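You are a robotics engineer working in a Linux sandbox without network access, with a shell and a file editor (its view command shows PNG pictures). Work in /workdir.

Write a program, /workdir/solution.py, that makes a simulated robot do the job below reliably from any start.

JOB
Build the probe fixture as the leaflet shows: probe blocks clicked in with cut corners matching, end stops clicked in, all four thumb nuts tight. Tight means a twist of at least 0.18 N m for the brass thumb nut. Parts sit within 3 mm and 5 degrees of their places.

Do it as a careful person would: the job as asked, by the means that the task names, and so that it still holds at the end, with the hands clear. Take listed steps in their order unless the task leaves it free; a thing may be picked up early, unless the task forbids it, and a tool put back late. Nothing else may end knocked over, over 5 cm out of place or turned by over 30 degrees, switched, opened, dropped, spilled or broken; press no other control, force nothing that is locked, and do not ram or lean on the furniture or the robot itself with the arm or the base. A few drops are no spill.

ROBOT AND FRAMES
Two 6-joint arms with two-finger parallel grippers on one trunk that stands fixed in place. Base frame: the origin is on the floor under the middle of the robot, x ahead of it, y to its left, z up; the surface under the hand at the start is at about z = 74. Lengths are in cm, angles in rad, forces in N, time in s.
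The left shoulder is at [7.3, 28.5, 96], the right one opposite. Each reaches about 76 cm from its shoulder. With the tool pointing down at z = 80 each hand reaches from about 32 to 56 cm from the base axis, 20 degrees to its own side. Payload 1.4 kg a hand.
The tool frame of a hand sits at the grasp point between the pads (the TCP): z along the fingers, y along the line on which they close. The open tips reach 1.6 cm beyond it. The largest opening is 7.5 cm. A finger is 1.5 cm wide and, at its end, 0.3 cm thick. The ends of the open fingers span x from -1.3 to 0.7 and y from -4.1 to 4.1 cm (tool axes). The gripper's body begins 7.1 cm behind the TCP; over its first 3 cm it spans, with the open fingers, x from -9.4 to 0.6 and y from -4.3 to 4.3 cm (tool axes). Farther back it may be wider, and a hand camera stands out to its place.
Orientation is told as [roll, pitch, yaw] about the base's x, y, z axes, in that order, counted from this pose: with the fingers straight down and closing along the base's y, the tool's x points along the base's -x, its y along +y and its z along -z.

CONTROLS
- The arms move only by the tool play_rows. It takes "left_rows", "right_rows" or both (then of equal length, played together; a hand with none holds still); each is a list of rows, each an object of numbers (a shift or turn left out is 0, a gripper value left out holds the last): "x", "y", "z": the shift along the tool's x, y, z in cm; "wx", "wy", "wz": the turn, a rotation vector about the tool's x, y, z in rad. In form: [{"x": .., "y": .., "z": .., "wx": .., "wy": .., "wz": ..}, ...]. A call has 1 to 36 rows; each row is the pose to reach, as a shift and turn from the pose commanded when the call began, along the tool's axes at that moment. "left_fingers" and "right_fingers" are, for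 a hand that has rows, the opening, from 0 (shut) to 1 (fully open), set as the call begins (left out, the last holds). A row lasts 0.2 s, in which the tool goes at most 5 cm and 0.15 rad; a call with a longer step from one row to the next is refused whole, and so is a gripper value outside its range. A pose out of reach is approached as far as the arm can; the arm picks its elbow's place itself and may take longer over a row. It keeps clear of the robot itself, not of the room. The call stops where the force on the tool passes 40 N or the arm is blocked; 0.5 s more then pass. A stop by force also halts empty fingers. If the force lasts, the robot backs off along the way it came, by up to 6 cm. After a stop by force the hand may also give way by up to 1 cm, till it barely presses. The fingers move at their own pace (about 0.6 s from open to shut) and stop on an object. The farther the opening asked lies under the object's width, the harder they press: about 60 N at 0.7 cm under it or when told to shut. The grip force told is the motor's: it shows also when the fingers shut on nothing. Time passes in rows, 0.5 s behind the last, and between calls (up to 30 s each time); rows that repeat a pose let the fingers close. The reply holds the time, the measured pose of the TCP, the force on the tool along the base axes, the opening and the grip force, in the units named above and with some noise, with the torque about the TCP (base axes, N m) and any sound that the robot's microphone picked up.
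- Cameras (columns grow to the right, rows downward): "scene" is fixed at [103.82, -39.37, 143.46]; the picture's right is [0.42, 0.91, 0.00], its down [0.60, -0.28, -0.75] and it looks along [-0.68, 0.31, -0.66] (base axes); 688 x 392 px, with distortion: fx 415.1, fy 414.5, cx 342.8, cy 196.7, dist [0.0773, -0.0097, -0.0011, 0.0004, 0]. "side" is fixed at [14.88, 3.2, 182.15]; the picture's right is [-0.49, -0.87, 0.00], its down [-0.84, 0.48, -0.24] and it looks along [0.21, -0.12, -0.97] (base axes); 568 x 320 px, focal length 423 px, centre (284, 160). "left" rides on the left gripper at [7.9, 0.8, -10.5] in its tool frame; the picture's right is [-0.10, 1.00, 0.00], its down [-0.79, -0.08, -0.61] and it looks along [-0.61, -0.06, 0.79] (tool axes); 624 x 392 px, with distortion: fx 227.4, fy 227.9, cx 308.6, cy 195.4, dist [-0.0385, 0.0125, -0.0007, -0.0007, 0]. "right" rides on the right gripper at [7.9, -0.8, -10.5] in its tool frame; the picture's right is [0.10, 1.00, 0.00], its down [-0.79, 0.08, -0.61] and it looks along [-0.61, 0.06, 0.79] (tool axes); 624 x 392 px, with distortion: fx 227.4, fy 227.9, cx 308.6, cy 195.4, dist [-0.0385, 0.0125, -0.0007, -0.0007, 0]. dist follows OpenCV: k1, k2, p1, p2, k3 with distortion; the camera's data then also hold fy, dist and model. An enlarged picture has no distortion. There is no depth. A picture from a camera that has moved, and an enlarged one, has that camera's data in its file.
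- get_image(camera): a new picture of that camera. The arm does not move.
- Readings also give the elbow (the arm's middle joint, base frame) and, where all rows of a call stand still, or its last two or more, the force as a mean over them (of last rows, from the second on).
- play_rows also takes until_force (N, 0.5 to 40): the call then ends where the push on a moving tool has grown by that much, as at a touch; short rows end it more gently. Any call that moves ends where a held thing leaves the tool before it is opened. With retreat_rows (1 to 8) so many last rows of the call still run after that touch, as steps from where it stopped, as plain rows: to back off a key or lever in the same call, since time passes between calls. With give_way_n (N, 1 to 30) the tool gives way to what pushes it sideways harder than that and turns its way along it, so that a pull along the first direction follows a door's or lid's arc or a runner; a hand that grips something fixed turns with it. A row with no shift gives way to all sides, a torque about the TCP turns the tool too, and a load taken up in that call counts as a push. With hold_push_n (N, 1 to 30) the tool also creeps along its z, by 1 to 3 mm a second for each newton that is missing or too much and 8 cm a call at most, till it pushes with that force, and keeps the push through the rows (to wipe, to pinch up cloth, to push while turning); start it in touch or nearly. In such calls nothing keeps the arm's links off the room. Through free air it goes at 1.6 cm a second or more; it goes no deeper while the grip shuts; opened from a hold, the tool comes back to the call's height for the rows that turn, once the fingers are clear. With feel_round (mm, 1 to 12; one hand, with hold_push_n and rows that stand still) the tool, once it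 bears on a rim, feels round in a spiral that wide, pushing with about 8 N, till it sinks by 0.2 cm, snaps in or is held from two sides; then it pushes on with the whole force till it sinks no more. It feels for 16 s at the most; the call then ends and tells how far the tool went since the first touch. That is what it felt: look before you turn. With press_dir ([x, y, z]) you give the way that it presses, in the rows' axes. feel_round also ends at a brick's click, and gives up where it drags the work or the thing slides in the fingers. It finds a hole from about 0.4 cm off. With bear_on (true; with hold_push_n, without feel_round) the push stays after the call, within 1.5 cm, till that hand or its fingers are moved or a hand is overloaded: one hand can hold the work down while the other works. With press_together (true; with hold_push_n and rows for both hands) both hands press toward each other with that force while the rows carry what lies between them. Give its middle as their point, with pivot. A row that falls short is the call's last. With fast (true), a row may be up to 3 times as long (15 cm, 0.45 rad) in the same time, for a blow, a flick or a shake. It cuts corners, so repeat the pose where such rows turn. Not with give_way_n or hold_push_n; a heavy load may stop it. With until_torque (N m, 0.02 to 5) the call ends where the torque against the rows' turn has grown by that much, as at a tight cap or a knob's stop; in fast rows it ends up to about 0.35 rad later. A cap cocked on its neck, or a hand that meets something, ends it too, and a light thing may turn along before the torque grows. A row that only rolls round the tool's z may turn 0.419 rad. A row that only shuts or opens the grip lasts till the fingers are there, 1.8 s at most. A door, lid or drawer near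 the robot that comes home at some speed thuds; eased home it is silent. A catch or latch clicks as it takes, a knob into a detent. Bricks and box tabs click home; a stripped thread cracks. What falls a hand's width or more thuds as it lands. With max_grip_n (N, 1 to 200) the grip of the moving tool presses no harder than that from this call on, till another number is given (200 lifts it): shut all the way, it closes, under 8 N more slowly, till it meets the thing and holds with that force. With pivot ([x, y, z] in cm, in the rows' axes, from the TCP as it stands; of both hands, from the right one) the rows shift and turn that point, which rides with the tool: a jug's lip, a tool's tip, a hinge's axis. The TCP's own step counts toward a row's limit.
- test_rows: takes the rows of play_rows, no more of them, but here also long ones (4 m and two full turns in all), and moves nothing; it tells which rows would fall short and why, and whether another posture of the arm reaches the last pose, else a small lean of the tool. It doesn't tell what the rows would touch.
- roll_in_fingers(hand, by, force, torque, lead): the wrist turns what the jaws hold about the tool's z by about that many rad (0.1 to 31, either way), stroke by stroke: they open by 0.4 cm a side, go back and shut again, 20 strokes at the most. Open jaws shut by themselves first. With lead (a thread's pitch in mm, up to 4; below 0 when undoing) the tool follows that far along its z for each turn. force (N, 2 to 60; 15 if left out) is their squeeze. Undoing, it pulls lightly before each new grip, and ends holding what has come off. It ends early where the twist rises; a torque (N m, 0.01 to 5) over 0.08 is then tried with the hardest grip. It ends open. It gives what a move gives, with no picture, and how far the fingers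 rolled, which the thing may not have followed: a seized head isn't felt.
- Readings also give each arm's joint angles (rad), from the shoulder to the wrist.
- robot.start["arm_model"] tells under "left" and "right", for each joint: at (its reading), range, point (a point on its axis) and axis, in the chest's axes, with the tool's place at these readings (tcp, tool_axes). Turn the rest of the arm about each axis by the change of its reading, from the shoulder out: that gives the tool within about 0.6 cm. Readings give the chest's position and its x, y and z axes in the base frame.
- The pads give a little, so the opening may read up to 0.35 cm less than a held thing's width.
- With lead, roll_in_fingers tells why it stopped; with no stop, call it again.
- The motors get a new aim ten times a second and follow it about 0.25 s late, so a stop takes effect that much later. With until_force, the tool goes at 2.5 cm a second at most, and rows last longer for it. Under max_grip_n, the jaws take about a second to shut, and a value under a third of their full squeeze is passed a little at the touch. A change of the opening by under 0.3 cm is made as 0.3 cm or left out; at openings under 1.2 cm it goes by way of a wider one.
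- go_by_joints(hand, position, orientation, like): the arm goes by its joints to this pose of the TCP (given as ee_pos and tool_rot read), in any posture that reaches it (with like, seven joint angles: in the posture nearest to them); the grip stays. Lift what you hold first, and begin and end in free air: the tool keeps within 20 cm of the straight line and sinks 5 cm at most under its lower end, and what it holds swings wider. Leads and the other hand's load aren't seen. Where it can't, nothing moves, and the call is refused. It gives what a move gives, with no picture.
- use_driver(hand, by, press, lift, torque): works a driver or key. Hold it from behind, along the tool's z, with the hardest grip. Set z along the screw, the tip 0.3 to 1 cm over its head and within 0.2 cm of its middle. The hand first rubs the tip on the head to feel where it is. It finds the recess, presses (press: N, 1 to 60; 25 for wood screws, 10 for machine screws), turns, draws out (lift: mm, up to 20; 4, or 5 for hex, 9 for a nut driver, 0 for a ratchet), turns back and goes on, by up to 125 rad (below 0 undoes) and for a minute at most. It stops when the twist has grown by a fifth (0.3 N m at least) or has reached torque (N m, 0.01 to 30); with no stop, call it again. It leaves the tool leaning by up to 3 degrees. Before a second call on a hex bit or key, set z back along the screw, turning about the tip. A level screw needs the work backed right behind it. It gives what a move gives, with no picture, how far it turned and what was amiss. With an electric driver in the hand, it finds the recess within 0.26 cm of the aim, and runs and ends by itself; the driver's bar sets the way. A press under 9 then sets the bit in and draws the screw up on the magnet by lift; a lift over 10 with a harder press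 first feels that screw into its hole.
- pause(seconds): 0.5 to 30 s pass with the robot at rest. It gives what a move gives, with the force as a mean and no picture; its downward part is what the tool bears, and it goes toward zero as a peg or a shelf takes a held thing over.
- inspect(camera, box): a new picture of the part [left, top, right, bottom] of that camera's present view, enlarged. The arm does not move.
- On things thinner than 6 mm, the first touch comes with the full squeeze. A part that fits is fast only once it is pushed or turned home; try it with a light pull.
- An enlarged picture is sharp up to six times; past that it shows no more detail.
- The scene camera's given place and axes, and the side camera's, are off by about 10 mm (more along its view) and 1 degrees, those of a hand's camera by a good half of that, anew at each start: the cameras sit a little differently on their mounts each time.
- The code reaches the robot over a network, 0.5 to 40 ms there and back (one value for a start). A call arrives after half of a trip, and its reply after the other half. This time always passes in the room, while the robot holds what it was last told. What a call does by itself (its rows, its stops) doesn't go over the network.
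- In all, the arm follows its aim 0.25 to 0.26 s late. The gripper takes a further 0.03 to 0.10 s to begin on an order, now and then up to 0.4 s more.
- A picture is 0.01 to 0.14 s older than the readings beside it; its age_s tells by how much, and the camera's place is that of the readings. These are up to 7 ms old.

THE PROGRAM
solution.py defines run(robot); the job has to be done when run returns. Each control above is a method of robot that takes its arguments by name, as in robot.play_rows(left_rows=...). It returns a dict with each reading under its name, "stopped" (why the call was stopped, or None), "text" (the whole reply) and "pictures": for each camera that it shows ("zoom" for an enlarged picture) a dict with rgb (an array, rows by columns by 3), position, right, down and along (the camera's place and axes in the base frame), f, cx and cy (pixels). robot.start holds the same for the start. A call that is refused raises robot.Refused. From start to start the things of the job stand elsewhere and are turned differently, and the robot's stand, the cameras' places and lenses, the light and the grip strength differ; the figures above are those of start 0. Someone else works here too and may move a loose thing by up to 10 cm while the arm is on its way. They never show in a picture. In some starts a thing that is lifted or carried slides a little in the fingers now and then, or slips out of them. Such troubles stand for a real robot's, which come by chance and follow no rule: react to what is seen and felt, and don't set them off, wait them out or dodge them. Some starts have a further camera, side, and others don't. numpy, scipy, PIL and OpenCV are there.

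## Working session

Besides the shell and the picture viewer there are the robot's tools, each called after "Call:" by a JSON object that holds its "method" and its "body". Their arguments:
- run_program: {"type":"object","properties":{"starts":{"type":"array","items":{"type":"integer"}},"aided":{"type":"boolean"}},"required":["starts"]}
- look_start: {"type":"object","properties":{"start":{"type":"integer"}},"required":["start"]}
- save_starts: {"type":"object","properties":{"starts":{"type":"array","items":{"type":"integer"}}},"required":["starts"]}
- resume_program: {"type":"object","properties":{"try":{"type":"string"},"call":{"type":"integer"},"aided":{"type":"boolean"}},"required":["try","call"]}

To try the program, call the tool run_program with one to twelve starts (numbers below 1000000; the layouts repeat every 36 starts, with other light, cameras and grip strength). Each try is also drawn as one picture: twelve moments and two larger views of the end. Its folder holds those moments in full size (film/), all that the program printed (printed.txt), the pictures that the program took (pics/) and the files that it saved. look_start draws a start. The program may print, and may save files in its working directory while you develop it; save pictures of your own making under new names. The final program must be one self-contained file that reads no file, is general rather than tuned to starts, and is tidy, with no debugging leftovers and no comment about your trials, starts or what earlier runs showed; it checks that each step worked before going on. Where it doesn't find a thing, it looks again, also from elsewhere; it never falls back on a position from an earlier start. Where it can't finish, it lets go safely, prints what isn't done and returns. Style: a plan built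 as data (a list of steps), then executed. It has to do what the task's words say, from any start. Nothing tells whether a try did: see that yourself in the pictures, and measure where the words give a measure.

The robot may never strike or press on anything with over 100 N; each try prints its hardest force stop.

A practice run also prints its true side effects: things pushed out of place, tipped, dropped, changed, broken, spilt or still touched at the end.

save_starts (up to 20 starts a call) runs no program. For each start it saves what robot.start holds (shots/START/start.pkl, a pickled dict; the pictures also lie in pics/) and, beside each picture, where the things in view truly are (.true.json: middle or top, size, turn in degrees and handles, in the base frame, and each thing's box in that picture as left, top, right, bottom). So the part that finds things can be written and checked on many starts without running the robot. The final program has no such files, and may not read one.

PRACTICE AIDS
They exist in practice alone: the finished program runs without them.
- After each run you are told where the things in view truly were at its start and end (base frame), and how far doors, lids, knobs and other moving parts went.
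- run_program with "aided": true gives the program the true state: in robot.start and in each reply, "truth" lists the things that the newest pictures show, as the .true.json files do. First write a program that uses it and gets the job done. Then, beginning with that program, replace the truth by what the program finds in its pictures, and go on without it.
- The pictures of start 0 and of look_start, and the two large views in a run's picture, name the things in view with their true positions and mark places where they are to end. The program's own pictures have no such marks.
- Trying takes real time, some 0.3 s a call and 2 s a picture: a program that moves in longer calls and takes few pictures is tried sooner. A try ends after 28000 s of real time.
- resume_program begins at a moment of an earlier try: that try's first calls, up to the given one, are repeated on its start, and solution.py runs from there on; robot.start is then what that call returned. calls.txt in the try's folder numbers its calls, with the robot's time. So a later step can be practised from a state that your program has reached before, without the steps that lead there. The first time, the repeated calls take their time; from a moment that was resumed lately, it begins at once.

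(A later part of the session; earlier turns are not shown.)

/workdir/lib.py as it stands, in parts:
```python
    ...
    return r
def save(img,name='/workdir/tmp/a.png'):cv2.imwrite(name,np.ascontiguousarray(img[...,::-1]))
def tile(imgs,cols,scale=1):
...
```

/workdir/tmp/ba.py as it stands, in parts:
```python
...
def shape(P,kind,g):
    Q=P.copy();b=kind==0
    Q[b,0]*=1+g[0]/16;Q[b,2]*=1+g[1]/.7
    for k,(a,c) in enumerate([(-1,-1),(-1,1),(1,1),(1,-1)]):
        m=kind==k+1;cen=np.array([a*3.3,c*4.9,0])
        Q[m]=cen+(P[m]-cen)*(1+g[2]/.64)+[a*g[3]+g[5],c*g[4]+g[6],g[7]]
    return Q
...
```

Call:
{"method": "run_program", "body": {"starts": [300,301,302,303,304,305,306,307,308,309,310,311]}}

```text
start 300: the program ran to its end; ended at 2456 s after 1487 calls; force stops 0; side effects: none; picture: runs/053_start300/film.png
truly, at the start (base frame, cm): white floating plate middle [47.0, 27.4, 75.3], turned -154.0 degrees; steel spring middle [71.3, -29.7, 75.3], turned 36.0 degrees; steel spring middle [37.3, -25.1, 75.3], turned 128.0 degrees; steel spring middle [38.2, -32.5, 75.3], turned 110.0 degrees; steel spring middle [68.9, -34.4, 75.3], turned 14.0 degrees; red probe block middle [61.0, -32.3, 76.3], turned -90.0 degrees; yellow probe block middle [40.6, -4.7, 75.5], turned -137.0 degrees; blue probe block middle [61.0, -26.8, 76.3], turned -90.0 degrees; green probe block middle [70.7, -41.1, 75.5], turned -175.0 degrees; brass thumb nut middle [56.1, -16.9, 75.0], turned 131.0 degrees; orange end stop middle [55.2, -21.3, 75.8], turned -90.0 degrees; brass thumb nut middle [44.8, -26.8, 75.7], turned -90.0 degrees; orange end stop middle [55.2, -26.8, 75.8], turned -90.0 degrees; brass thumb nut middle [44.8, -32.3, 75.7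], turned -90.0 degrees; orange end stop middle [55.2, -32.3, 75.8], turned -90.0 degrees; brass thumb nut middle [54.6, -44.9, 75.0], turned 108.0 degrees
truly, at the end (base frame, cm): white floating plate middle [55.0, -2.1, 79.7], turned 89.0 degrees; steel spring middle [60.9, 7.1, 77.1], turned 97.0 degrees; steel spring middle [49.1, 7.2, 77.1], turned 179.0 degrees; steel spring middle [49.2, -11.2, 77.1], turned -162.0 degrees; steel spring middle [60.8, -11.3, 77.1], turned 61.0 degrees; red probe block middle [58.3, -0.1, 77.4], turned -90.0 degrees; yellow probe block middle [58.2, -4.0, 77.4], turned -90.0 degrees; blue probe block middle [51.7, -0.1, 77.4], turned -90.0 degrees; green probe block middle [51.6, -4.0, 77.4], turned -90.0 degrees; brass thumb nut middle [49.1, -11.2, 80.0], turned 65.0 degrees; orange end stop middle [58.2, -7.4, 80.1], turned -90.0 degrees; brass thumb nut middle [60.8, 7.1, 80.0], turned 79.0 degrees; orange end stop middle [58.3, 3.2, 80.1], turned -91.0 degrees; brass thumb nut middle [60.7, -11.3, 80.0], turned -25.0 degrees; orange end stop middle [51.6, -7.3, 80.1], turned -90.0 degrees; brass thumb nut middle [49.2, 7.2, 80.0], turned 173.0 degrees
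While trying to tighten a thumb nut on the far left post: the way is out of reach.
While trying to tighten a thumb nut on the far left post: the way is out of reach.
A thumb nut is tight: its twist read 0.46 N m.
A thumb nut is tight: its twist read 0.59 N m.
A thumb nut is tight: its twist read 0.49 N m.
A thumb nut is tight: its twist read 0.57 N m.
The probe fixture is built.

start 301: the program ran to its end; ended at 2666 s after 1633 calls; force stops 0; side effects: none; picture: runs/053_start301/film.png
truly, at the start (base frame, cm): white floating plate middle [49.7, 34.3, 75.3], turned -77.0 degrees; steel spring middle [74.9, -41.6, 75.3], turned -13.0 degrees; steel spring middle [74.6, -29.9, 75.3], turned -134.0 degrees; steel spring middle [44.1, -20.3, 76.0], turned -145.0 degrees; steel spring middle [72.7, -36.5, 75.3], turned -164.0 degrees; red probe block middle [61.0, -32.3, 76.3], turned -90.0 degrees; yellow probe block middle [65.0, -18.7, 76.0], turned 146.0 degrees; blue probe block middle [64.0, -26.6, 76.2], turned 69.0 degrees; green probe block middle [43.8, -43.4, 75.5], turned -52.0 degrees; brass thumb nut middle [36.0, -23.1, 75.0], turned -150.0 degrees; orange end stop middle [55.2, -21.3, 75.8], turned -90.0 degrees; brass thumb nut middle [47.1, -26.1, 75.7], turned -168.0 degrees; orange end stop middle [55.2, -26.8, 75.8], turned -90.0 degrees; brass thumb nut middle [49.8, -32.2, 75.7], turned 96.0 degrees; orange end stop middle [55.2, -32.3, 75.8], turned -90.0 degrees; brass thumb nut middle [36.0, -34.0, 75.0], turned -108.0 degrees
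truly, at the end (base frame, cm): white floating plate middle [55.0, -1.9, 79.7], turned -90.0 degrees; steel spring middle [49.2, 7.3, 77.1], turned 31.0 degrees; steel spring middle [49.2, -11.3, 77.1], turned 30.0 degrees; steel spring middle [60.7, 7.2, 77.1], turned -99.0 degrees; steel spring middle [60.8, -11.2, 77.1], turned -104.0 degrees; red probe block middle [58.3, 0.0, 77.4], turned -90.0 degrees; yellow probe block middle [58.3, -3.9, 77.4], turned -90.0 degrees; blue probe block middle [51.7, 0.0, 77.4], turned -90.0 degrees; green probe block middle [51.7, -3.9, 77.4], turned -90.0 degrees; brass thumb nut middle [49.2, 7.2, 80.0], turned 79.0 degrees; orange end stop middle [58.3, 3.3, 80.1], turned -90.0 degrees; brass thumb nut middle [60.8, 7.2, 80.0], turned -87.0 degrees; orange end stop middle [58.3, -7.3, 80.1], turned -90.0 degrees; brass thumb nut middle [60.8, -11.2, 80.0], turned -22.0 degrees; orange end stop middle [51.7, 3.4, 80.1], turned -90.0 degrees; brass thumb nut middle [49.2, -11.2, 80.0], turned 16.0 degrees
While trying to put a spring on the far right post: the spring doesn't lie as it did.
While trying to put a spring on the near right post: the spring is not where it was.
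While trying to put a spring on the near right post: no way was found to take the spring to its place.
While trying to tighten a thumb nut on the far left post: the left arm was stopped on its way.
A thumb nut is tight: its twist read 0.70 N m.
A thumb nut is tight: its twist read 0.51 N m.
A thumb nut is tight: its twist read 0.49 N m.
A thumb nut is tight: its twist read 0.63 N m.
The probe fixture is built.

start 302: the program ran to its end; ended at 2188 s after 1341 calls; force stops 0; side effects: none; picture: runs/053_start302/film.png
truly, at the start (base frame, cm): white floating plate middle [52.0, 37.9, 75.3], turned 179.0 degrees; steel spring middle [33.7, -15.3, 76.0], turned 10.0 degrees; steel spring middle [56.5, 0.8, 75.3], turned -51.0 degrees; steel spring middle [58.1, -22.4, 75.3], turned -176.0 degrees; steel spring middle [25.7, -5.4, 75.3], turned 83.0 degrees; red probe block middle [51.0, -27.3, 76.3], turned -90.0 degrees; yellow probe block middle [42.9, -11.3, 75.8], turned 25.0 degrees; blue probe block middle [51.0, -21.8, 76.3], turned -90.0 degrees; green probe block middle [38.1, -41.3, 75.5], turned 124.0 degrees; brass thumb nut middle [32.1, 2.2, 75.0], turned -25.0 degrees; orange end stop middle [45.2, -16.3, 75.8], turned -90.0 degrees; brass thumb nut middle [34.8, -21.8, 75.7], turned -90.0 degrees; orange end stop middle [45.2, -21.8, 75.8], turned -90.0 degrees; brass thumb nut middle [34.8, -27.3, 75.7], turned -90.0 degrees; orange end stop middle [45.2, -27.3, 75.8], turned -90.0 degrees; brass thumb nut middle [27.2, -33.2, 75.0], turned 163.0 degrees
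truly, at the end (base frame, cm): white floating plate middle [45.0, 3.0, 79.7], turned 90.0 degrees; steel spring middle [39.2, -6.2, 77.1], turned 40.0 degrees; steel spring middle [50.8, 12.3, 77.1], turned -69.0 degrees; steel spring middle [50.7, -6.1, 77.1], turned -160.0 degrees; steel spring middle [39.1, 12.2, 77.1], turned 88.0 degrees; red probe block middle [48.3, 5.0, 77.4], turned -90.0 degrees; yellow probe block middle [48.3, 1.1, 77.4], turned -90.0 degrees; blue probe block middle [41.7, 5.0, 77.4], turned -90.0 degrees; green probe block middle [41.7, 1.1, 77.4], turned -90.0 degrees; brass thumb nut middle [50.8, 12.3, 80.0], turned -109.0 degrees; orange end stop middle [41.7, 8.3, 80.1], turned -90.0 degrees; brass thumb nut middle [39.2, 12.3, 80.0], turned 111.0 degrees; orange end stop middle [48.3, -2.3, 80.1], turned -90.0 degrees; brass thumb nut middle [50.8, -6.1, 80.0], turned -26.0 degrees; orange end stop middle [48.3, 8.3, 80.1], turned -90.0 degrees; brass thumb nut middle [39.2, -6.1, 80.0], turned -64.0 degrees
While trying to tighten a thumb nut on the far left post: the left arm was stopped on its way.
A thumb nut is tight: its twist read 0.48 N m.
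A thumb nut is tight: its twist read 0.45 N m.
A thumb nut is tight: its twist read 0.46 N m.
A thumb nut is tight: its twist read 0.43 N m.
The probe fixture is built.

start 303: the program ran to its end; ended at 2385 s after 1395 calls; force stops 0; side effects: none; picture: runs/053_start303/film.png
truly, at the start (base frame, cm): white floating plate middle [42.0, 44.5, 75.3], turned -79.0 degrees; steel spring middle [64.6, -26.0, 75.3], turned -167.0 degrees; steel spring middle [31.8, -6.2, 75.3], turned -134.0 degrees; steel spring middle [36.8, 11.8, 75.3], turned -20.0 degrees; steel spring middle [29.9, -0.6, 75.3], turned -79.0 degrees; red probe block middle [56.0, -17.3, 76.3], turned -90.0 degrees; yellow probe block middle [36.6, 7.3, 75.5], turned -90.0 degrees; blue probe block middle [56.0, -11.8, 76.3], turned -90.0 degrees; green probe block middle [38.0, -30.4, 75.5], turned 126.0 degrees; brass thumb nut middle [36.5, 26.0, 75.0], turned 26.0 degrees; orange end stop middle [50.2, -6.3, 75.8], turned -90.0 degrees; brass thumb nut middle [39.8, -11.8, 75.7], turned -90.0 degrees; orange end stop middle [50.2, -11.8, 75.8], turned -90.0 degrees; brass thumb nut middle [39.8, -17.3, 75.7], turned -90.0 degrees; orange end stop middle [50.2, -17.3, 75.8], turned -90.0 degrees; brass thumb nut middle [30.0, -13.7, 75.0], turned 16.0 degrees
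truly, at the end (base frame, cm): white floating plate middle [50.0, 13.0, 79.7], turned 90.0 degrees; steel spring middle [44.3, 3.8, 77.1], turned -98.0 degrees; steel spring middle [55.9, 3.8, 77.1], turned -118.0 degrees; steel spring middle [55.8, 22.2, 77.1], turned 55.0 degrees; steel spring middle [44.3, 22.1, 77.1], turned -82.0 degrees; red probe block middle [53.3, 14.9, 77.4], turned -89.0 degrees; yellow probe block middle [53.3, 11.0, 77.4], turned -90.0 degrees; blue probe block middle [46.7, 14.9, 77.4], turned -90.0 degrees; green probe block middle [46.7, 11.0, 77.4], turned -90.0 degrees; brass thumb nut middle [44.2, 22.2, 80.0], turned 126.0 degrees; orange end stop middle [46.7, 7.7, 80.1], turned -90.0 degrees; brass thumb nut middle [55.9, 3.8, 80.0], turned 128.0 degrees; orange end stop middle [53.3, 18.3, 80.1], turned -90.0 degrees; brass thumb nut middle [55.8, 22.2, 80.0], turned 127.0 degrees; orange end stop middle [46.7, 18.3, 80.1], turned -90.0 degrees; brass thumb nut middle [44.3, 3.8, 80.0], turned 106.0 degrees
A thumb nut is tight: its twist read 0.54 N m.
A thumb nut is tight: its twist read 0.52 N m.
A thumb nut is tight: its twist read 0.48 N m.
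A thumb nut is tight: its twist read 0.50 N m.
While trying to click in end stop 2: the fingers didn't get down round the end stop.
The probe fixture is built.

start 304: the program ran to its end; ended at 2789 s after 1698 calls; force stops 0; side effects: none; picture: runs/053_start304/film.png
truly, at the start (base frame, cm): white floating plate middle [51.3, 45.3, 75.3], turned 36.0 degrees; steel spring middle [46.9, -3.3, 76.0], turned -58.0 degrees; steel spring middle [35.4, 0.5, 75.3], turned 58.0 degrees; steel spring middle [69.8, -17.0, 75.3], turned -113.0 degrees; steel spring middle [32.4, -13.6, 75.3], turned 21.0 degrees; red probe block middle [56.0, -17.2, 76.3], turned -90.0 degrees; yellow probe block middle [32.1, 11.6, 75.5], turned 56.0 degrees; blue probe block middle [56.0, -11.7, 76.3], turned -90.0 degrees; green probe block middle [44.1, -25.5, 76.2], turned -93.0 degrees; brass thumb nut middle [56.6, -1.3, 75.3], turned -9.0 degrees; orange end stop middle [51.1, -1.4, 74.6], turned 66.0 degrees; brass thumb nut middle [39.8, -11.7, 75.7], turned -90.0 degrees; orange end stop middle [50.2, -11.7, 75.8], turned -90.0 degrees; brass thumb nut middle [42.0, -18.0, 75.7], turned -146.0 degrees; orange end stop middle [50.2, -17.2, 75.8], turned -90.0 degrees; brass thumb nut middle [46.3, -36.5, 75.0], turned -83.0 degrees
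truly, at the end (base frame, cm): white floating plate middle [50.0, 13.1, 79.7], turned -90.0 degrees; steel spring middle [55.8, 22.2, 77.1], turned -22.0 degrees; steel spring middle [55.9, 3.9, 77.1], turned 157.0 degrees; steel spring middle [44.2, 3.9, 77.1], turned -33.0 degrees; steel spring middle [44.3, 22.3, 77.1], turned 19.0 degrees; red probe block middle [53.4, 15.0, 77.4], turned -90.0 degrees; yellow probe block middle [53.4, 11.1, 77.4], turned -90.0 degrees; blue probe block middle [46.8, 15.0, 77.4], turned -90.0 degrees; green probe block middle [46.8, 11.1, 77.4], turned -90.0 degrees; brass thumb nut middle [44.2, 3.9, 80.0], turned 159.0 degrees; orange end stop middle [53.4, 18.4, 80.1], turned 89.0 degrees; brass thumb nut middle [55.9, 22.3, 80.0], turned 78.0 degrees; orange end stop middle [46.7, 7.8, 80.1], turned -90.0 degrees; brass thumb nut middle [55.8, 3.9, 80.0], turned -18.0 degrees; orange end stop middle [46.8, 18.4, 80.1], turned -90.0 degrees; brass thumb nut middle [44.3, 22.3, 80.0], turned 38.0 degrees
While trying to tighten a thumb nut on the far left post: the right arm was stopped on its way.
While trying to tighten a thumb nut on the far left post: the left arm was stopped on its way.
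A thumb nut is tight: its twist read 0.54 N m.
A thumb nut is tight: its twist read 0.59 N m.
A thumb nut is tight: its twist read 0.53 N m.
A thumb nut is tight: its twist read 0.71 N m.
While trying to click in end stop 1: the end stop doesn't sit in the fingers as it should.
While trying to click in end stop 3: the end stop is not where it was.
The probe fixture is built.

start 305: the program ran to its end; ended at 2109 s after 1286 calls; force stops 0; side effects: none; picture: runs/053_start305/film.png
truly, at the start (base frame, cm): white floating plate middle [46.2, 36.5, 75.3], turned -47.0 degrees; steel spring middle [65.4, -20.5, 75.3], turned -30.0 degrees; steel spring middle [32.1, 11.0, 75.3], turned -98.0 degrees; steel spring middle [32.3, -4.3, 75.3], turned 65.0 degrees; steel spring middle [34.4, -15.9, 75.3], turned -117.0 degrees; red probe block middle [56.0, -22.3, 76.3], turned -90.0 degrees; yellow probe block middle [49.2, -6.4, 75.8], turned -106.0 degrees; blue probe block middle [56.0, -16.8, 76.3], turned -90.0 degrees; green probe block middle [41.6, -34.5, 75.5], turned 159.0 degrees; brass thumb nut middle [39.8, -11.3, 75.7], turned -90.0 degrees; orange end stop middle [50.2, -11.3, 75.8], turned -90.0 degrees; brass thumb nut middle [39.8, -16.8, 75.7], turned -90.0 degrees; orange end stop middle [50.2, -16.8, 75.8], turned -90.0 degrees; brass thumb nut middle [39.8, -22.3, 75.7], turned -90.0 degrees; orange end stop middle [50.2, -22.3, 75.8], turned -90.0 degrees; brass thumb nut middle [72.6, -29.4, 75.0], turned -172.0 degrees
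truly, at the end (base frame, cm): white floating plate middle [49.9, 8.0, 79.7], turned 90.0 degrees; steel spring middle [55.9, -1.2, 77.1], turned 14.0 degrees; steel spring middle [55.7, 17.3, 77.1], turned -14.0 degrees; steel spring middle [44.2, 17.2, 77.1], turned 66.0 degrees; steel spring middle [44.2, -1.2, 77.1], turned -163.0 degrees; red probe block middle [53.3, 10.0, 77.4], turned -90.0 degrees; yellow probe block middle [53.3, 6.1, 77.4], turned -89.0 degrees; blue probe block middle [46.7, 10.0, 77.4], turned -90.0 degrees; green probe block middle [46.7, 6.1, 77.4], turned -90.0 degrees; brass thumb nut middle [55.8, -1.2, 80.0], turned -25.0 degrees; orange end stop middle [53.2, 13.3, 80.1], turned -90.0 degrees; brass thumb nut middle [44.2, 17.2, 80.0], turned 64.0 degrees; orange end stop middle [53.2, 2.7, 80.1], turned -91.0 degrees; brass thumb nut middle [55.8, 17.2, 80.0], turned 100.0 degrees; orange end stop middle [46.6, 13.3, 80.1], turned -90.0 degrees; brass thumb nut middle [44.2, -1.2, 80.0], turned -11.0 degrees
A thumb nut is tight: its twist read 0.50 N m.
A thumb nut is tight: its twist read 0.55 N m.
A thumb nut is tight: its twist read 0.48 N m.
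A thumb nut is tight: its twist read 0.49 N m.
The probe fixture is built.

start 306: the program ran to its end; ended at 2094 s after 1233 calls; force stops 0; side effects: none; picture: runs/053_start306/film.png
truly, at the start (base frame, cm): white floating plate middle [32.5, 40.2, 75.3], turned -85.0 degrees; steel spring middle [33.8, 22.1, 75.3], turned -131.0 degrees; steel spring middle [34.7, -34.3, 75.3], turned -13.0 degrees; steel spring middle [29.8, 2.9, 75.3], turned -150.0 degrees; steel spring middle [50.3, -30.1, 75.3], turned 154.0 degrees; red probe block middle [49.0, -17.0, 76.3], turned -91.0 degrees; yellow probe block middle [31.7, 8.0, 75.5], turned 20.0 degrees; blue probe block middle [49.1, -11.5, 76.3], turned -91.0 degrees; green probe block middle [39.3, -32.8, 75.5], turned 166.0 degrees; brass thumb nut middle [29.8, 16.4, 75.0], turned 85.0 degrees; orange end stop middle [43.4, -5.9, 75.8], turned -91.0 degrees; brass thumb nut middle [32.9, -11.2, 75.7], turned -91.0 degrees; orange end stop middle [43.3, -11.4, 75.8], turned -91.0 degrees; brass thumb nut middle [32.8, -16.7, 75.7], turned -91.0 degrees; orange end stop middle [43.2, -16.9, 75.8], turned -91.0 degrees; brass thumb nut middle [26.1, -29.1, 75.0], turned 85.0 degrees
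truly, at the end (base frame, cm): white floating plate middle [45.0, 13.1, 79.7], turned -91.0 degrees; steel spring middle [39.2, 22.4, 77.1], turned -120.0 degrees; steel spring middle [50.8, 3.8, 77.1], turned 50.0 degrees; steel spring middle [50.8, 22.2, 77.1], turned -114.0 degrees; steel spring middle [39.2, 3.9, 77.1], turned 154.0 degrees; red probe block middle [48.4, 15.0, 77.4], turned -91.0 degrees; yellow probe block middle [48.3, 11.1, 77.4], turned -90.0 degrees; blue probe block middle [41.8, 15.0, 77.4], turned -90.0 degrees; green probe block middle [41.7, 11.1, 77.4], turned -90.0 degrees; brass thumb nut middle [50.9, 22.2, 80.0], turned 124.0 degrees; orange end stop middle [48.3, 7.7, 80.1], turned -90.0 degrees; brass thumb nut middle [39.3, 22.3, 80.0], turned -42.0 degrees; orange end stop middle [41.8, 18.4, 80.1], turned -91.0 degrees; brass thumb nut middle [39.2, 3.9, 80.0], turned 48.0 degrees; orange end stop middle [48.4, 18.3, 80.1], turned -90.0 degrees; brass thumb nut middle [50.8, 3.8, 80.0], turned -38.0 degrees
A thumb nut is tight: its twist read 0.56 N m.
A thumb nut is tight: its twist read 0.52 N m.
A thumb nut is tight: its twist read 0.54 N m.
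A thumb nut is tight: its twist read 0.72 N m.
The probe fixture is built.

start 307: the program ran to its end; ended at 2152 s after 1251 calls; force stops 0; side effects: none; picture: runs/053_start307/film.png
truly, at the start (base frame, cm): white floating plate middle [54.4, 38.2, 75.3], turned 95.0 degrees; steel spring middle [34.7, -10.6, 75.3], turned -108.0 degrees; steel spring middle [38.5, 6.1, 75.3], turned -14.0 degrees; steel spring middle [50.9, -10.8, 74.7], turned 3.0 degrees; steel spring middle [59.8, -43.2, 75.3], turned 69.0 degrees; red probe block middle [56.0, -27.3, 76.3], turned -90.0 degrees; yellow probe block middle [33.9, -1.1, 75.5], turned 77.0 degrees; blue probe block middle [56.0, -21.8, 76.3], turned -90.0 degrees; green probe block middle [42.3, -47.3, 75.5], turned 129.0 degrees; brass thumb nut middle [32.9, 6.8, 75.0], turned 143.0 degrees; orange end stop middle [50.2, -16.3, 75.8], turned -90.0 degrees; brass thumb nut middle [39.8, -21.7, 75.7], turned -90.0 degrees; orange end stop middle [50.2, -21.8, 75.8], turned -90.0 degrees; brass thumb nut middle [44.6, -24.4, 75.7], turned -9.0 degrees; orange end stop middle [50.2, -27.3, 75.8], turned -90.0 degrees; brass thumb nut middle [32.6, -34.5, 75.0], turned 128.0 degrees
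truly, at the end (base frame, cm): white floating plate middle [50.0, 3.0, 79.7], turned -90.0 degrees; steel spring middle [55.9, 12.2, 77.1], turned -73.0 degrees; steel spring middle [44.1, 12.1, 77.1], turned -16.0 degrees; steel spring middle [44.2, -6.2, 77.1], turned 95.0 degrees; steel spring middle [55.8, -6.2, 77.1], turned 116.0 degrees; red probe block middle [53.3, 4.9, 77.4], turned -90.0 degrees; yellow probe block middle [53.3, 1.0, 77.4], turned -89.0 degrees; blue probe block middle [46.7, 4.9, 77.4], turned -90.0 degrees; green probe block middle [46.7, 1.0, 77.4], turned -90.0 degrees; brass thumb nut middle [55.8, 12.2, 80.0], turned -40.0 degrees; orange end stop middle [53.3, -2.3, 80.1], turned -90.0 degrees; brass thumb nut middle [55.9, -6.2, 80.0], turned -46.0 degrees; orange end stop middle [46.7, -2.3, 80.1], turned 90.0 degrees; brass thumb nut middle [44.2, 12.2, 80.0], turned 18.0 degrees; orange end stop middle [46.7, 8.3, 80.1], turned -90.0 degrees; brass thumb nut middle [44.3, -6.2, 80.0], turned 178.0 degrees
A thumb nut is tight: its twist read 0.56 N m.
A thumb nut is tight: its twist read 0.63 N m.
A thumb nut is tight: its twist read 0.60 N m.
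A thumb nut is tight: its twist read 0.56 N m.
The probe fixture is built.

start 308: the program ran to its end; ended at 2220 s after 1348 calls; force stops 0; side effects: none; picture: runs/053_start308/film.png
truly, at the start (base frame, cm): white floating plate middle [43.9, 28.8, 75.3], turned -113.0 degrees; steel spring middle [60.5, -14.9, 75.3], turned -1.0 degrees; steel spring middle [29.8, -14.0, 75.3], turned 84.0 degrees; steel spring middle [31.2, -6.7, 75.3], turned -21.0 degrees; steel spring middle [36.4, 0.8, 75.3], turned -86.0 degrees; red probe block middle [56.0, -32.3, 76.3], turned -90.0 degrees; yellow probe block middle [41.0, -16.0, 75.5], turned 162.0 degrees; blue probe block middle [56.0, -26.8, 76.3], turned -90.0 degrees; green probe block middle [59.0, -48.8, 75.5], turned 5.0 degrees; brass thumb nut middle [55.1, -16.3, 75.0], turned -7.0 degrees; orange end stop middle [50.2, -21.2, 75.8], turned -90.0 degrees; brass thumb nut middle [44.7, -26.8, 75.7], turned -53.0 degrees; orange end stop middle [50.2, -26.7, 75.8], turned -90.0 degrees; brass thumb nut middle [39.8, -32.2, 75.7], turned -90.0 degrees; orange end stop middle [50.2, -32.2, 75.8], turned -90.0 degrees; brass thumb nut middle [29.5, -36.2, 75.0], turned 13.0 degrees
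truly, at the end (base frame, cm): white floating plate middle [49.9, -2.0, 79.7], turned 90.0 degrees; steel spring middle [55.8, -11.2, 77.1], turned 19.0 degrees; steel spring middle [44.1, -11.2, 77.1], turned 41.0 degrees; steel spring middle [44.2, 7.2, 77.1], turned -18.0 degrees; steel spring middle [55.7, 7.2, 77.1], turned 149.0 degrees; red probe block middle [53.3, -0.1, 77.4], turned -90.0 degrees; yellow probe block middle [53.3, -4.0, 77.4], turned -90.0 degrees; blue probe block middle [46.7, -0.1, 77.4], turned -90.0 degrees; green probe block middle [46.7, -4.0, 77.4], turned -90.0 degrees; brass thumb nut middle [55.7, -11.2, 80.0], turned 52.0 degrees; orange end stop middle [46.6, -7.3, 80.1], turned -89.0 degrees; brass thumb nut middle [55.8, 7.2, 80.0], turned 8.0 degrees; orange end stop middle [46.6, 3.3, 80.1], turned -90.0 degrees; brass thumb nut middle [44.2, 7.2, 80.0], turned 0.0 degrees; orange end stop middle [53.2, -7.3, 80.1], turned -90.0 degrees; brass thumb nut middle [44.1, -11.2, 80.0], turned -179.0 degrees
A thumb nut is tight: its twist read 0.65 N m.
A thumb nut is tight: its twist read 0.55 N m.
A thumb nut is tight: its twist read 0.61 N m.
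A thumb nut is tight: its twist read 0.51 N m.
The probe fixture is built.

start 309: the program ran to its end; ended at 2156 s after 1295 calls; force stops 0; side effects: none; picture: runs/053_start309/film.png
truly, at the start (base frame, cm): white floating plate middle [37.6, 28.2, 75.3], turned 6.0 degrees; steel spring middle [62.2, -31.2, 75.3], turned -172.0 degrees; steel spring middle [55.8, -30.3, 75.3], turned -112.0 degrees; steel spring middle [26.2, -8.8, 75.3], turned -50.0 degrees; steel spring middle [27.8, -47.1, 75.3], turned -31.0 degrees; red probe block middle [46.0, -32.3, 76.3], turned -90.0 degrees; yellow probe block middle [23.2, -0.1, 75.5], turned -102.0 degrees; blue probe block middle [46.0, -26.8, 76.3], turned -90.0 degrees; green probe block middle [33.3, -47.3, 75.5], turned -35.0 degrees; brass thumb nut middle [27.1, -14.7, 75.0], turned -72.0 degrees; orange end stop middle [40.2, -21.3, 75.8], turned -90.0 degrees; brass thumb nut middle [32.5, -25.9, 75.7], turned 122.0 degrees; orange end stop middle [40.2, -26.8, 75.8], turned -90.0 degrees; brass thumb nut middle [29.8, -32.3, 75.7], turned -90.0 degrees; orange end stop middle [40.2, -32.3, 75.8], turned -90.0 degrees; brass thumb nut middle [41.3, -50.0, 75.0], turned 70.0 degrees
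truly, at the end (base frame, cm): white floating plate middle [40.0, -2.1, 79.7], turned -90.0 degrees; steel spring middle [45.7, -11.2, 77.1], turned -111.0 degrees; steel spring middle [45.8, 7.2, 77.1], turned -50.0 degrees; red probe block middle [43.3, -0.1, 77.4], turned -90.0 degrees; yellow probe block middle [43.3, -4.0, 77.4], turned -89.0 degrees; blue probe block middle [36.7, -0.1, 77.4], turned -90.0 degrees; green probe block middle [36.7, -4.0, 77.4], turned -90.0 degrees; brass thumb nut middle [45.8, -11.3, 80.0], turned 9.0 degrees; orange end stop middle [36.7, 3.3, 80.1], turned -90.0 degrees; brass thumb nut middle [45.8, 7.1, 80.0], turned 162.0 degrees; orange end stop middle [43.3, -7.4, 80.1], turned -90.0 degrees; brass thumb nut middle [34.2, 7.1, 80.0], turned 138.0 degrees; orange end stop middle [43.3, 3.2, 80.1], turned -90.0 degrees; brass thumb nut middle [34.2, -11.3, 80.0], turned -109.0 degrees; orange end stop middle [36.7, -7.3, 80.1], turned -90.0 degrees; black parts board middle [38.0, -29.5, 74.8], turned -90.0 degrees
A thumb nut is tight: its twist read 0.48 N m.
A thumb nut is tight: its twist read 0.51 N m.
A thumb nut is tight: its twist read 0.52 N m.
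A thumb nut is tight: its twist read 0.63 N m.
The probe fixture is built.

start 310: the program ran to its end; ended at 2278 s after 1405 calls; force stops 0; side effects: none; picture: runs/053_start310/film.png
truly, at the start (base frame, cm): white floating plate middle [42.7, 32.7, 75.3], turned 99.0 degrees; steel spring middle [35.3, 11.4, 75.3], turned -81.0 degrees; steel spring middle [30.6, -17.4, 75.3], turned 174.0 degrees; steel spring middle [62.7, -30.1, 75.3], turned -11.0 degrees; steel spring middle [48.1, -44.9, 75.3], turned 103.0 degrees; red probe block middle [56.0, -27.3, 76.3], turned -90.0 degrees; yellow probe block middle [55.4, -10.3, 75.3], turned 6.0 degrees; blue probe block middle [56.0, -21.7, 76.3], turned -90.0 degrees; green probe block middle [56.0, -32.8, 76.3], turned -90.0 degrees; brass thumb nut middle [36.3, -2.4, 75.0], turned 129.0 degrees; orange end stop middle [50.2, -16.3, 75.8], turned -90.0 degrees; brass thumb nut middle [39.8, -21.7, 75.7], turned -90.0 degrees; orange end stop middle [50.2, -21.8, 75.8], turned -90.0 degrees; brass thumb nut middle [43.2, -27.2, 75.7], turned 34.0 degrees; orange end stop middle [50.2, -27.3, 75.8], turned -90.0 degrees; brass thumb nut middle [45.6, -37.0, 75.2], turned 159.0 degrees
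truly, at the end (base frame, cm): white floating plate middle [49.9, 2.9, 79.7], turned 90.0 degrees; steel spring middle [55.8, 12.2, 77.1], turned 39.0 degrees; steel spring middle [44.2, 12.2, 77.1], turned -118.0 degrees; steel spring middle [55.7, -6.3, 77.1], turned 50.0 degrees; steel spring middle [44.1, -6.2, 77.1], turned 121.0 degrees; red probe block middle [53.3, 4.9, 77.4], turned -90.0 degrees; yellow probe block middle [53.2, 1.0, 77.4], turned -90.0 degrees; blue probe block middle [46.7, 4.9, 77.4], turned -90.0 degrees; green probe block middle [46.6, 1.0, 77.4], turned -90.0 degrees; brass thumb nut middle [55.8, 12.1, 80.0], turned -129.0 degrees; orange end stop middle [46.6, -2.3, 80.1], turned -91.0 degrees; brass thumb nut middle [55.7, -6.3, 80.0], turned -4.0 degrees; orange end stop middle [46.7, 8.3, 80.1], turned -91.0 degrees; brass thumb nut middle [44.2, 12.2, 80.0], turned 97.0 degrees; orange end stop middle [53.2, -2.4, 80.1], turned -90.0 degrees; brass thumb nut middle [44.1, -6.2, 80.0], turned 50.0 degrees
While trying to click in the yellow probe block: the yellow probe block is not where it was.
While trying to click in the yellow probe block: the yellow probe block is not where it was.
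A thumb nut is tight: its twist read 0.50 N m.
A thumb nut is tight: its twist read 0.66 N m.
A thumb nut is tight: its twist read 0.50 N m.
A thumb nut is tight: its twist read 0.60 N m.
The probe fixture is built.

start 311: the program ran to its end; ended at 2147 s after 1281 calls; force stops 0; side effects: none; picture: runs/053_start311/film.png
truly, at the start (base frame, cm): white floating plate middle [35.0, 34.7, 75.3], turned -157.0 degrees; steel spring middle [26.7, 9.1, 75.3], turned 22.0 degrees; steel spring middle [42.2, -37.4, 75.3], turned -90.0 degrees; steel spring middle [35.3, -39.5, 75.3], turned 134.0 degrees; steel spring middle [25.7, -14.7, 75.3], turned 133.0 degrees; red probe block middle [48.7, -21.8, 76.3], turned -91.0 degrees; yellow probe block middle [22.4, 6.9, 75.5], turned 111.0 degrees; blue probe block middle [48.7, -16.3, 76.3], turned -91.0 degrees; green probe block middle [32.4, -28.6, 76.2], turned -167.0 degrees; brass thumb nut middle [21.8, 13.0, 75.0], turned 104.0 degrees; orange end stop middle [44.0, -8.1, 75.3], turned 117.0 degrees; brass thumb nut middle [34.6, -14.9, 75.7], turned 170.0 degrees; orange end stop middle [42.9, -16.2, 75.8], turned -91.0 degrees; brass thumb nut middle [30.5, -22.9, 75.7], turned 77.0 degrees; orange end stop middle [42.9, -21.7, 75.8], turned -91.0 degrees; brass thumb nut middle [20.7, -31.7, 75.0], turned -105.0 degrees
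truly, at the end (base frame, cm): white floating plate middle [40.0, 8.0, 79.7], turned 90.0 degrees; steel spring middle [45.9, 17.2, 77.1], turned 66.0 degrees; steel spring middle [34.3, 17.2, 77.1], turned -88.0 degrees; steel spring middle [45.8, -1.1, 77.1], turned -168.0 degrees; red probe block middle [43.3, 9.9, 77.4], turned -90.0 degrees; yellow probe block middle [43.3, 6.0, 77.4], turned -90.0 degrees; blue probe block middle [36.7, 9.9, 77.4], turned -90.0 degrees; green probe block middle [36.7, 6.0, 77.4], turned -91.0 degrees; brass thumb nut middle [34.2, 17.2, 80.0], turned -106.0 degrees; orange end stop middle [43.4, 13.3, 80.1], turned 90.0 degrees; brass thumb nut middle [45.8, -1.2, 80.0], turned -134.0 degrees; orange end stop middle [36.7, 2.7, 80.1], turned -90.0 degrees; brass thumb nut middle [45.8, 17.2, 80.0], turned -73.0 degrees; orange end stop middle [36.8, 13.3, 80.1], turned -90.0 degrees; brass thumb nut middle [34.2, -1.2, 80.0], turned 98.0 degrees; orange end stop middle [43.3, 2.7, 80.1], turned 90.0 degrees
A thumb nut is tight: its twist read 0.62 N m.
A thumb nut is tight: its twist read 0.66 N m.
A thumb nut is tight: its twist read 0.59 N m.
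A thumb nut is tight: its twist read 0.49 N m.
While trying to click in end stop 1: the end stop doesn't sit in the fingers as it should.
The probe fixture is built.
```

```bash
cd /workdir; ls runs/053_start302 runs/053_start302/film; ls runs/053_start302/pics | wc -l; ls runs/053_start302/pics | tail -4; for s in 300 301 302 304; do echo == $s; awk '{ $1="";$2="";$3=""; print}' runs/053_start$s/calls.txt | cut -c1-80 | sort | uniq -c | sort -rn | head -8; done; grep -h -B4 "TROUBLE.*arm was stopped" runs/04[125]*/log.txt | cut -c1-220
```

```text
runs/053_start302:
calls.txt
film
film.png
pics
printed.txt
solution.py

runs/053_start302/film:
00_0s.png
01_59s.png
02_117s.png
03_209s.png
04_332s.png
05_522s.png
06_735s.png
07_956s.png
08_1183s.png
09_1458s.png
10_1802s.png
11_2188s.png
628
992_zoom.json
992_zoom.png
993_zoom.json
993_zoom.png
== 300
    979    play_rows
    309    inspect
    199    go_by_joints
== 301
   1048    play_rows
    352    inspect
    233    go_by_joints
== 302
    847    play_rows
    310    inspect
    184    go_by_joints
== 304
    987    play_rows
    446    inspect
    265    go_by_joints
[652 918s] see floating plate [ 0.08 -0.02  0.49 -0.08 -0.24  0.11] m 0.97 n 263 fill 1.00
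[652 918s] SLID [ 0.23  0.04 -0.43  0.26  0.08  0.03]
[652 918s] goal 3.2 [0.4 0.4 0.4] lean 30 slack 0.07
[653 920s] stopped stopped in row 3 (left hand): the held thing left the tool; the commanded pose is now the measured one []
[654 921s] TROUBLE lay the floating plate on the springs - the left arm was stopped on its way
--
[763 1093s] gripped 2.46 2.56 [-0.07  0.54 -2.11]
[765 1095s] see thumb nut [ 0.64  0.16  1.74 -0.01 -0.06  0.  ] m 0.66 n 46 fill 0.96
[765 1095s] SLID [-0.63  0.16 -1.73  0.01 -0.06 -0.  ]
[767 1098s] stopped stopped in row 6 (right hand): the held thing left the tool; the commanded pose is now the measured one []
[768 1098s] TROUBLE tighten a thumb nut on the far left post - the right arm was stopped on its way
--
[364 533s] marks right 0.09 0.85 96 [-0.2  1.5  0.9 -0.1  0.2  0. ]
[365 533s] identify spring 2 [-20.23 -24.53   1.03] up [-0.02  0.04  1.  ] yaw 0 m 0.51 fill 0.81 score 6.0 gap -0.30
[365 533s] pick spring right cost 3.3 open 3.2 lean 22 rest None 
[366 548s] stopped out of reach ["as the arm can: row 9 (row 9: the arm would meet the robot's body; short by 0.8 cm and 0.07 rad)"]
[367 548s] TROUBLE put a spring on the far right post - the right arm was stopped on its way
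--
[1117 1853s] gripped 2.48 2.56 [0.19 0.15 0.15]
[1119 1855s] see thumb nut [-0.21  0.09 -0.64 -0.02  0.32 -0.  ] m 0.87 n 73 fill 0.96
[1119 1855s] arc 28
[1120 1858s] stopped stopped in row 6 (right hand): the held thing left the tool; the commanded pose is now the measured one []
[1121 1859s] TROUBLE tighten a thumb nut on the near right post - the right arm was stopped on its way
```

View /workdir/runs/053_start304/film.png

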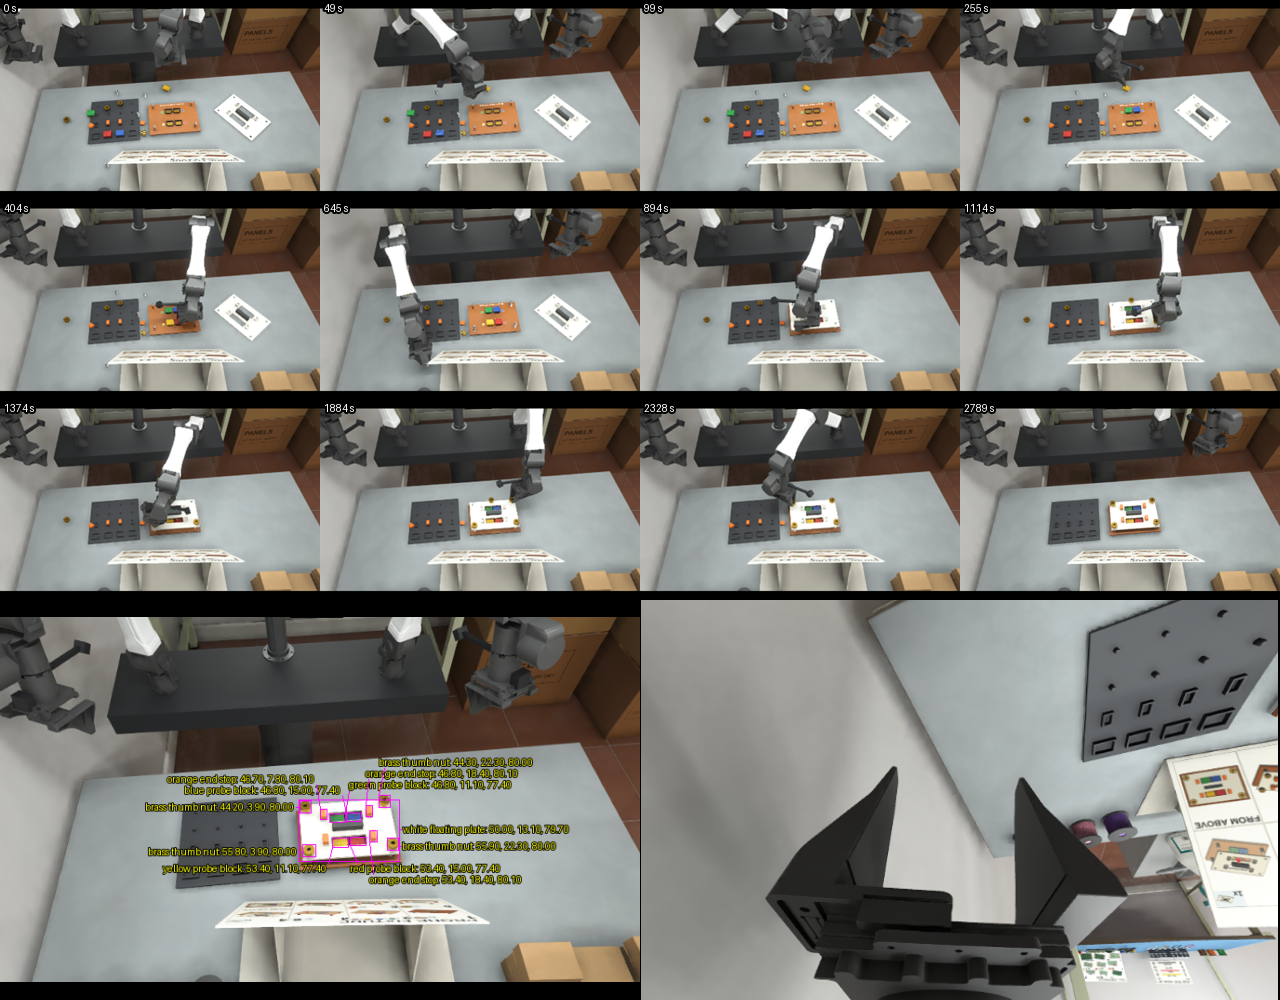

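```bash
cd /workdir && cat > tmp/sheet.py <<'EOF'
import sys, glob, os, cv2, numpy as np
run, t0, t1 = sys.argv[1], float(sys.argv[2]), float(sys.argv[3]); W = int(sys.argv[4]) if len(sys.argv) > 4 else 200; cols = 1600 // W
calls = [l.split() for l in open(f'/workdir/runs/{run}/calls.txt')]
insp = [(int(c[0]), float(c[1])) for c in calls if c[3] == 'inspect']
pics = sorted((p for p in glob.glob(f'/workdir/runs/{run}/pics/*_zoom.png')), key=lambda p: int(os.path.basename(p).split('_')[0]))
print(len(insp), len(pics))
out = []
for (n, t), p in zip(insp, pics):
    if t0 <= t <= t1:
        im = cv2.imread(p); H = int(W * .63); s = min(W / im.shape[1], H / im.shape[0]); im = cv2.resize(im, None, fx=s, fy=s, interpolation=cv2.INTER_AREA)
        c = np.zeros((H, W, 3), np.uint8); c[:im.shape[0], :im.shape[1]] = im[:H, :W]
        for col, th in (((0, 0, 0), 3), ((0, 255, 255), 1)): cv2.putText(c, f'{n} {t:.0f}s', (2, 12), 0, .42, col, th)
        out.append(c)
while len(out) % cols: out.append(out[0] * 0)
cv2.imwrite('/workdir/tmp/a.png', np.vstack([np.hstack(out[i:i + cols]) for i in range(0, len(out), cols)])); print(len(out))
EOF
rm -f tmp/a.png; python3 tmp/sheet.py 053_start302 760 1000
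```

```text
310 310
40
```

View /workdir/tmp/a.png

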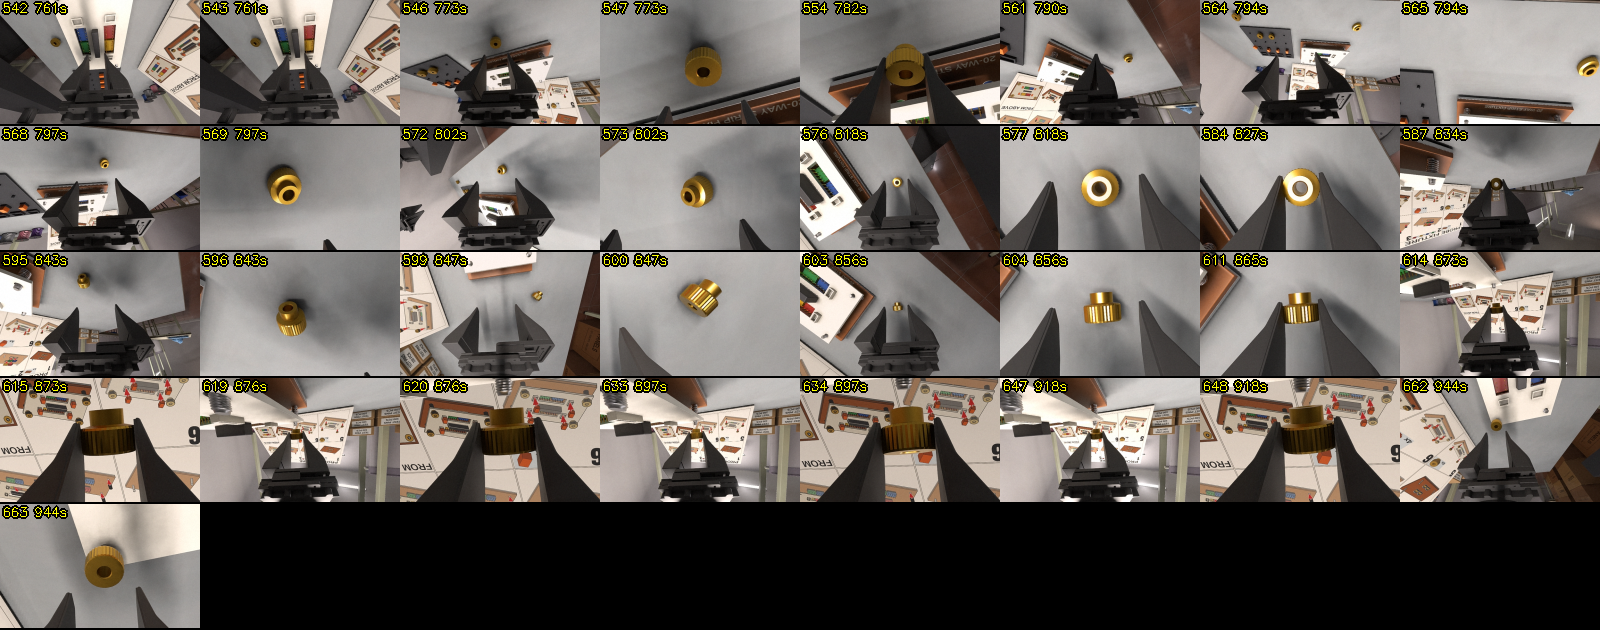

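```bash
cd /workdir && rm -f tmp/a.png tmp/b.png tmp/c.png; python3 tmp/sheet.py 053_start304 905 1200 160; mv tmp/a.png tmp/b.png;  python3 tmp/sheet.py 053_start304 2230 2680 145; mv tmp/a.png tmp/c.png; ls runs/053_start301/film runs/053_start300/film runs/053_start311/film | tr '\n' ' '
```

```text
446 446
60
446 446
55
runs/053_start300/film: 00_0s.png 01_49s.png 02_107s.png 03_235s.png 04_363s.png 05_558s.png 06_827s.png 07_1018s.png 08_1254s.png 09_1626s.png 10_2002s.png 11_2456s.png  runs/053_start301/film: 00_0s.png 01_55s.png 02_154s.png 03_242s.png 04_379s.png 05_585s.png 06_895s.png 07_1104s.png 08_1361s.png 09_1675s.png 10_2296s.png 11_2666s.png  runs/053_start311/film: 00_0s.png 01_54s.png 02_109s.png 03_187s.png 04_301s.png 05_478s.png 06_754s.png 07_982s.png 08_1242s.png 09_1453s.png 10_1799s.png 11_2147s.png 
```

View /workdir/tmp/b.png

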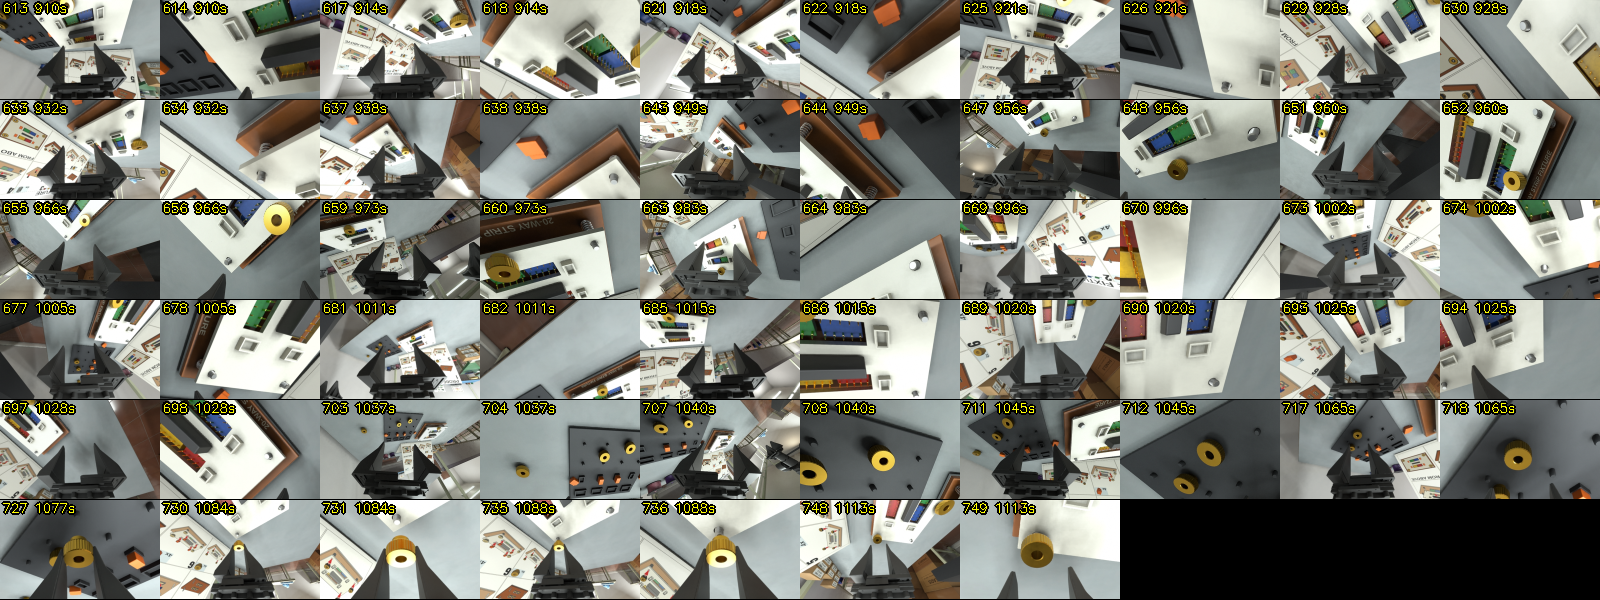

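View /workdir/tmp/c.png

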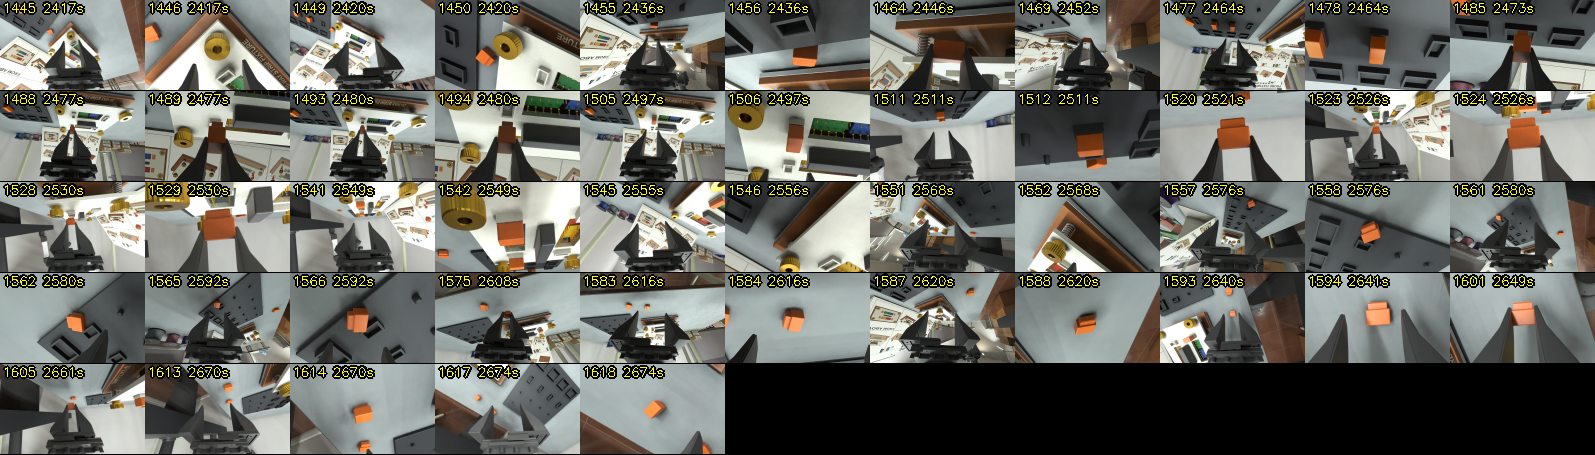

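```bash
cd /workdir && rm -f tmp/a.png tmp/b.png tmp/c.png tmp/d.png; python3 tmp/sheet.py 053_start304 740 905 160; mv tmp/a.png tmp/b.png;  python3 tmp/sheet.py 053_start301 1000 1300 145; mv tmp/a.png tmp/c.png; python3 tmp/sheet.py 053_start300 820 1130 145; mv tmp/a.png tmp/d.png
```

```text
446 446
40
352 352
44
309 309
44
```

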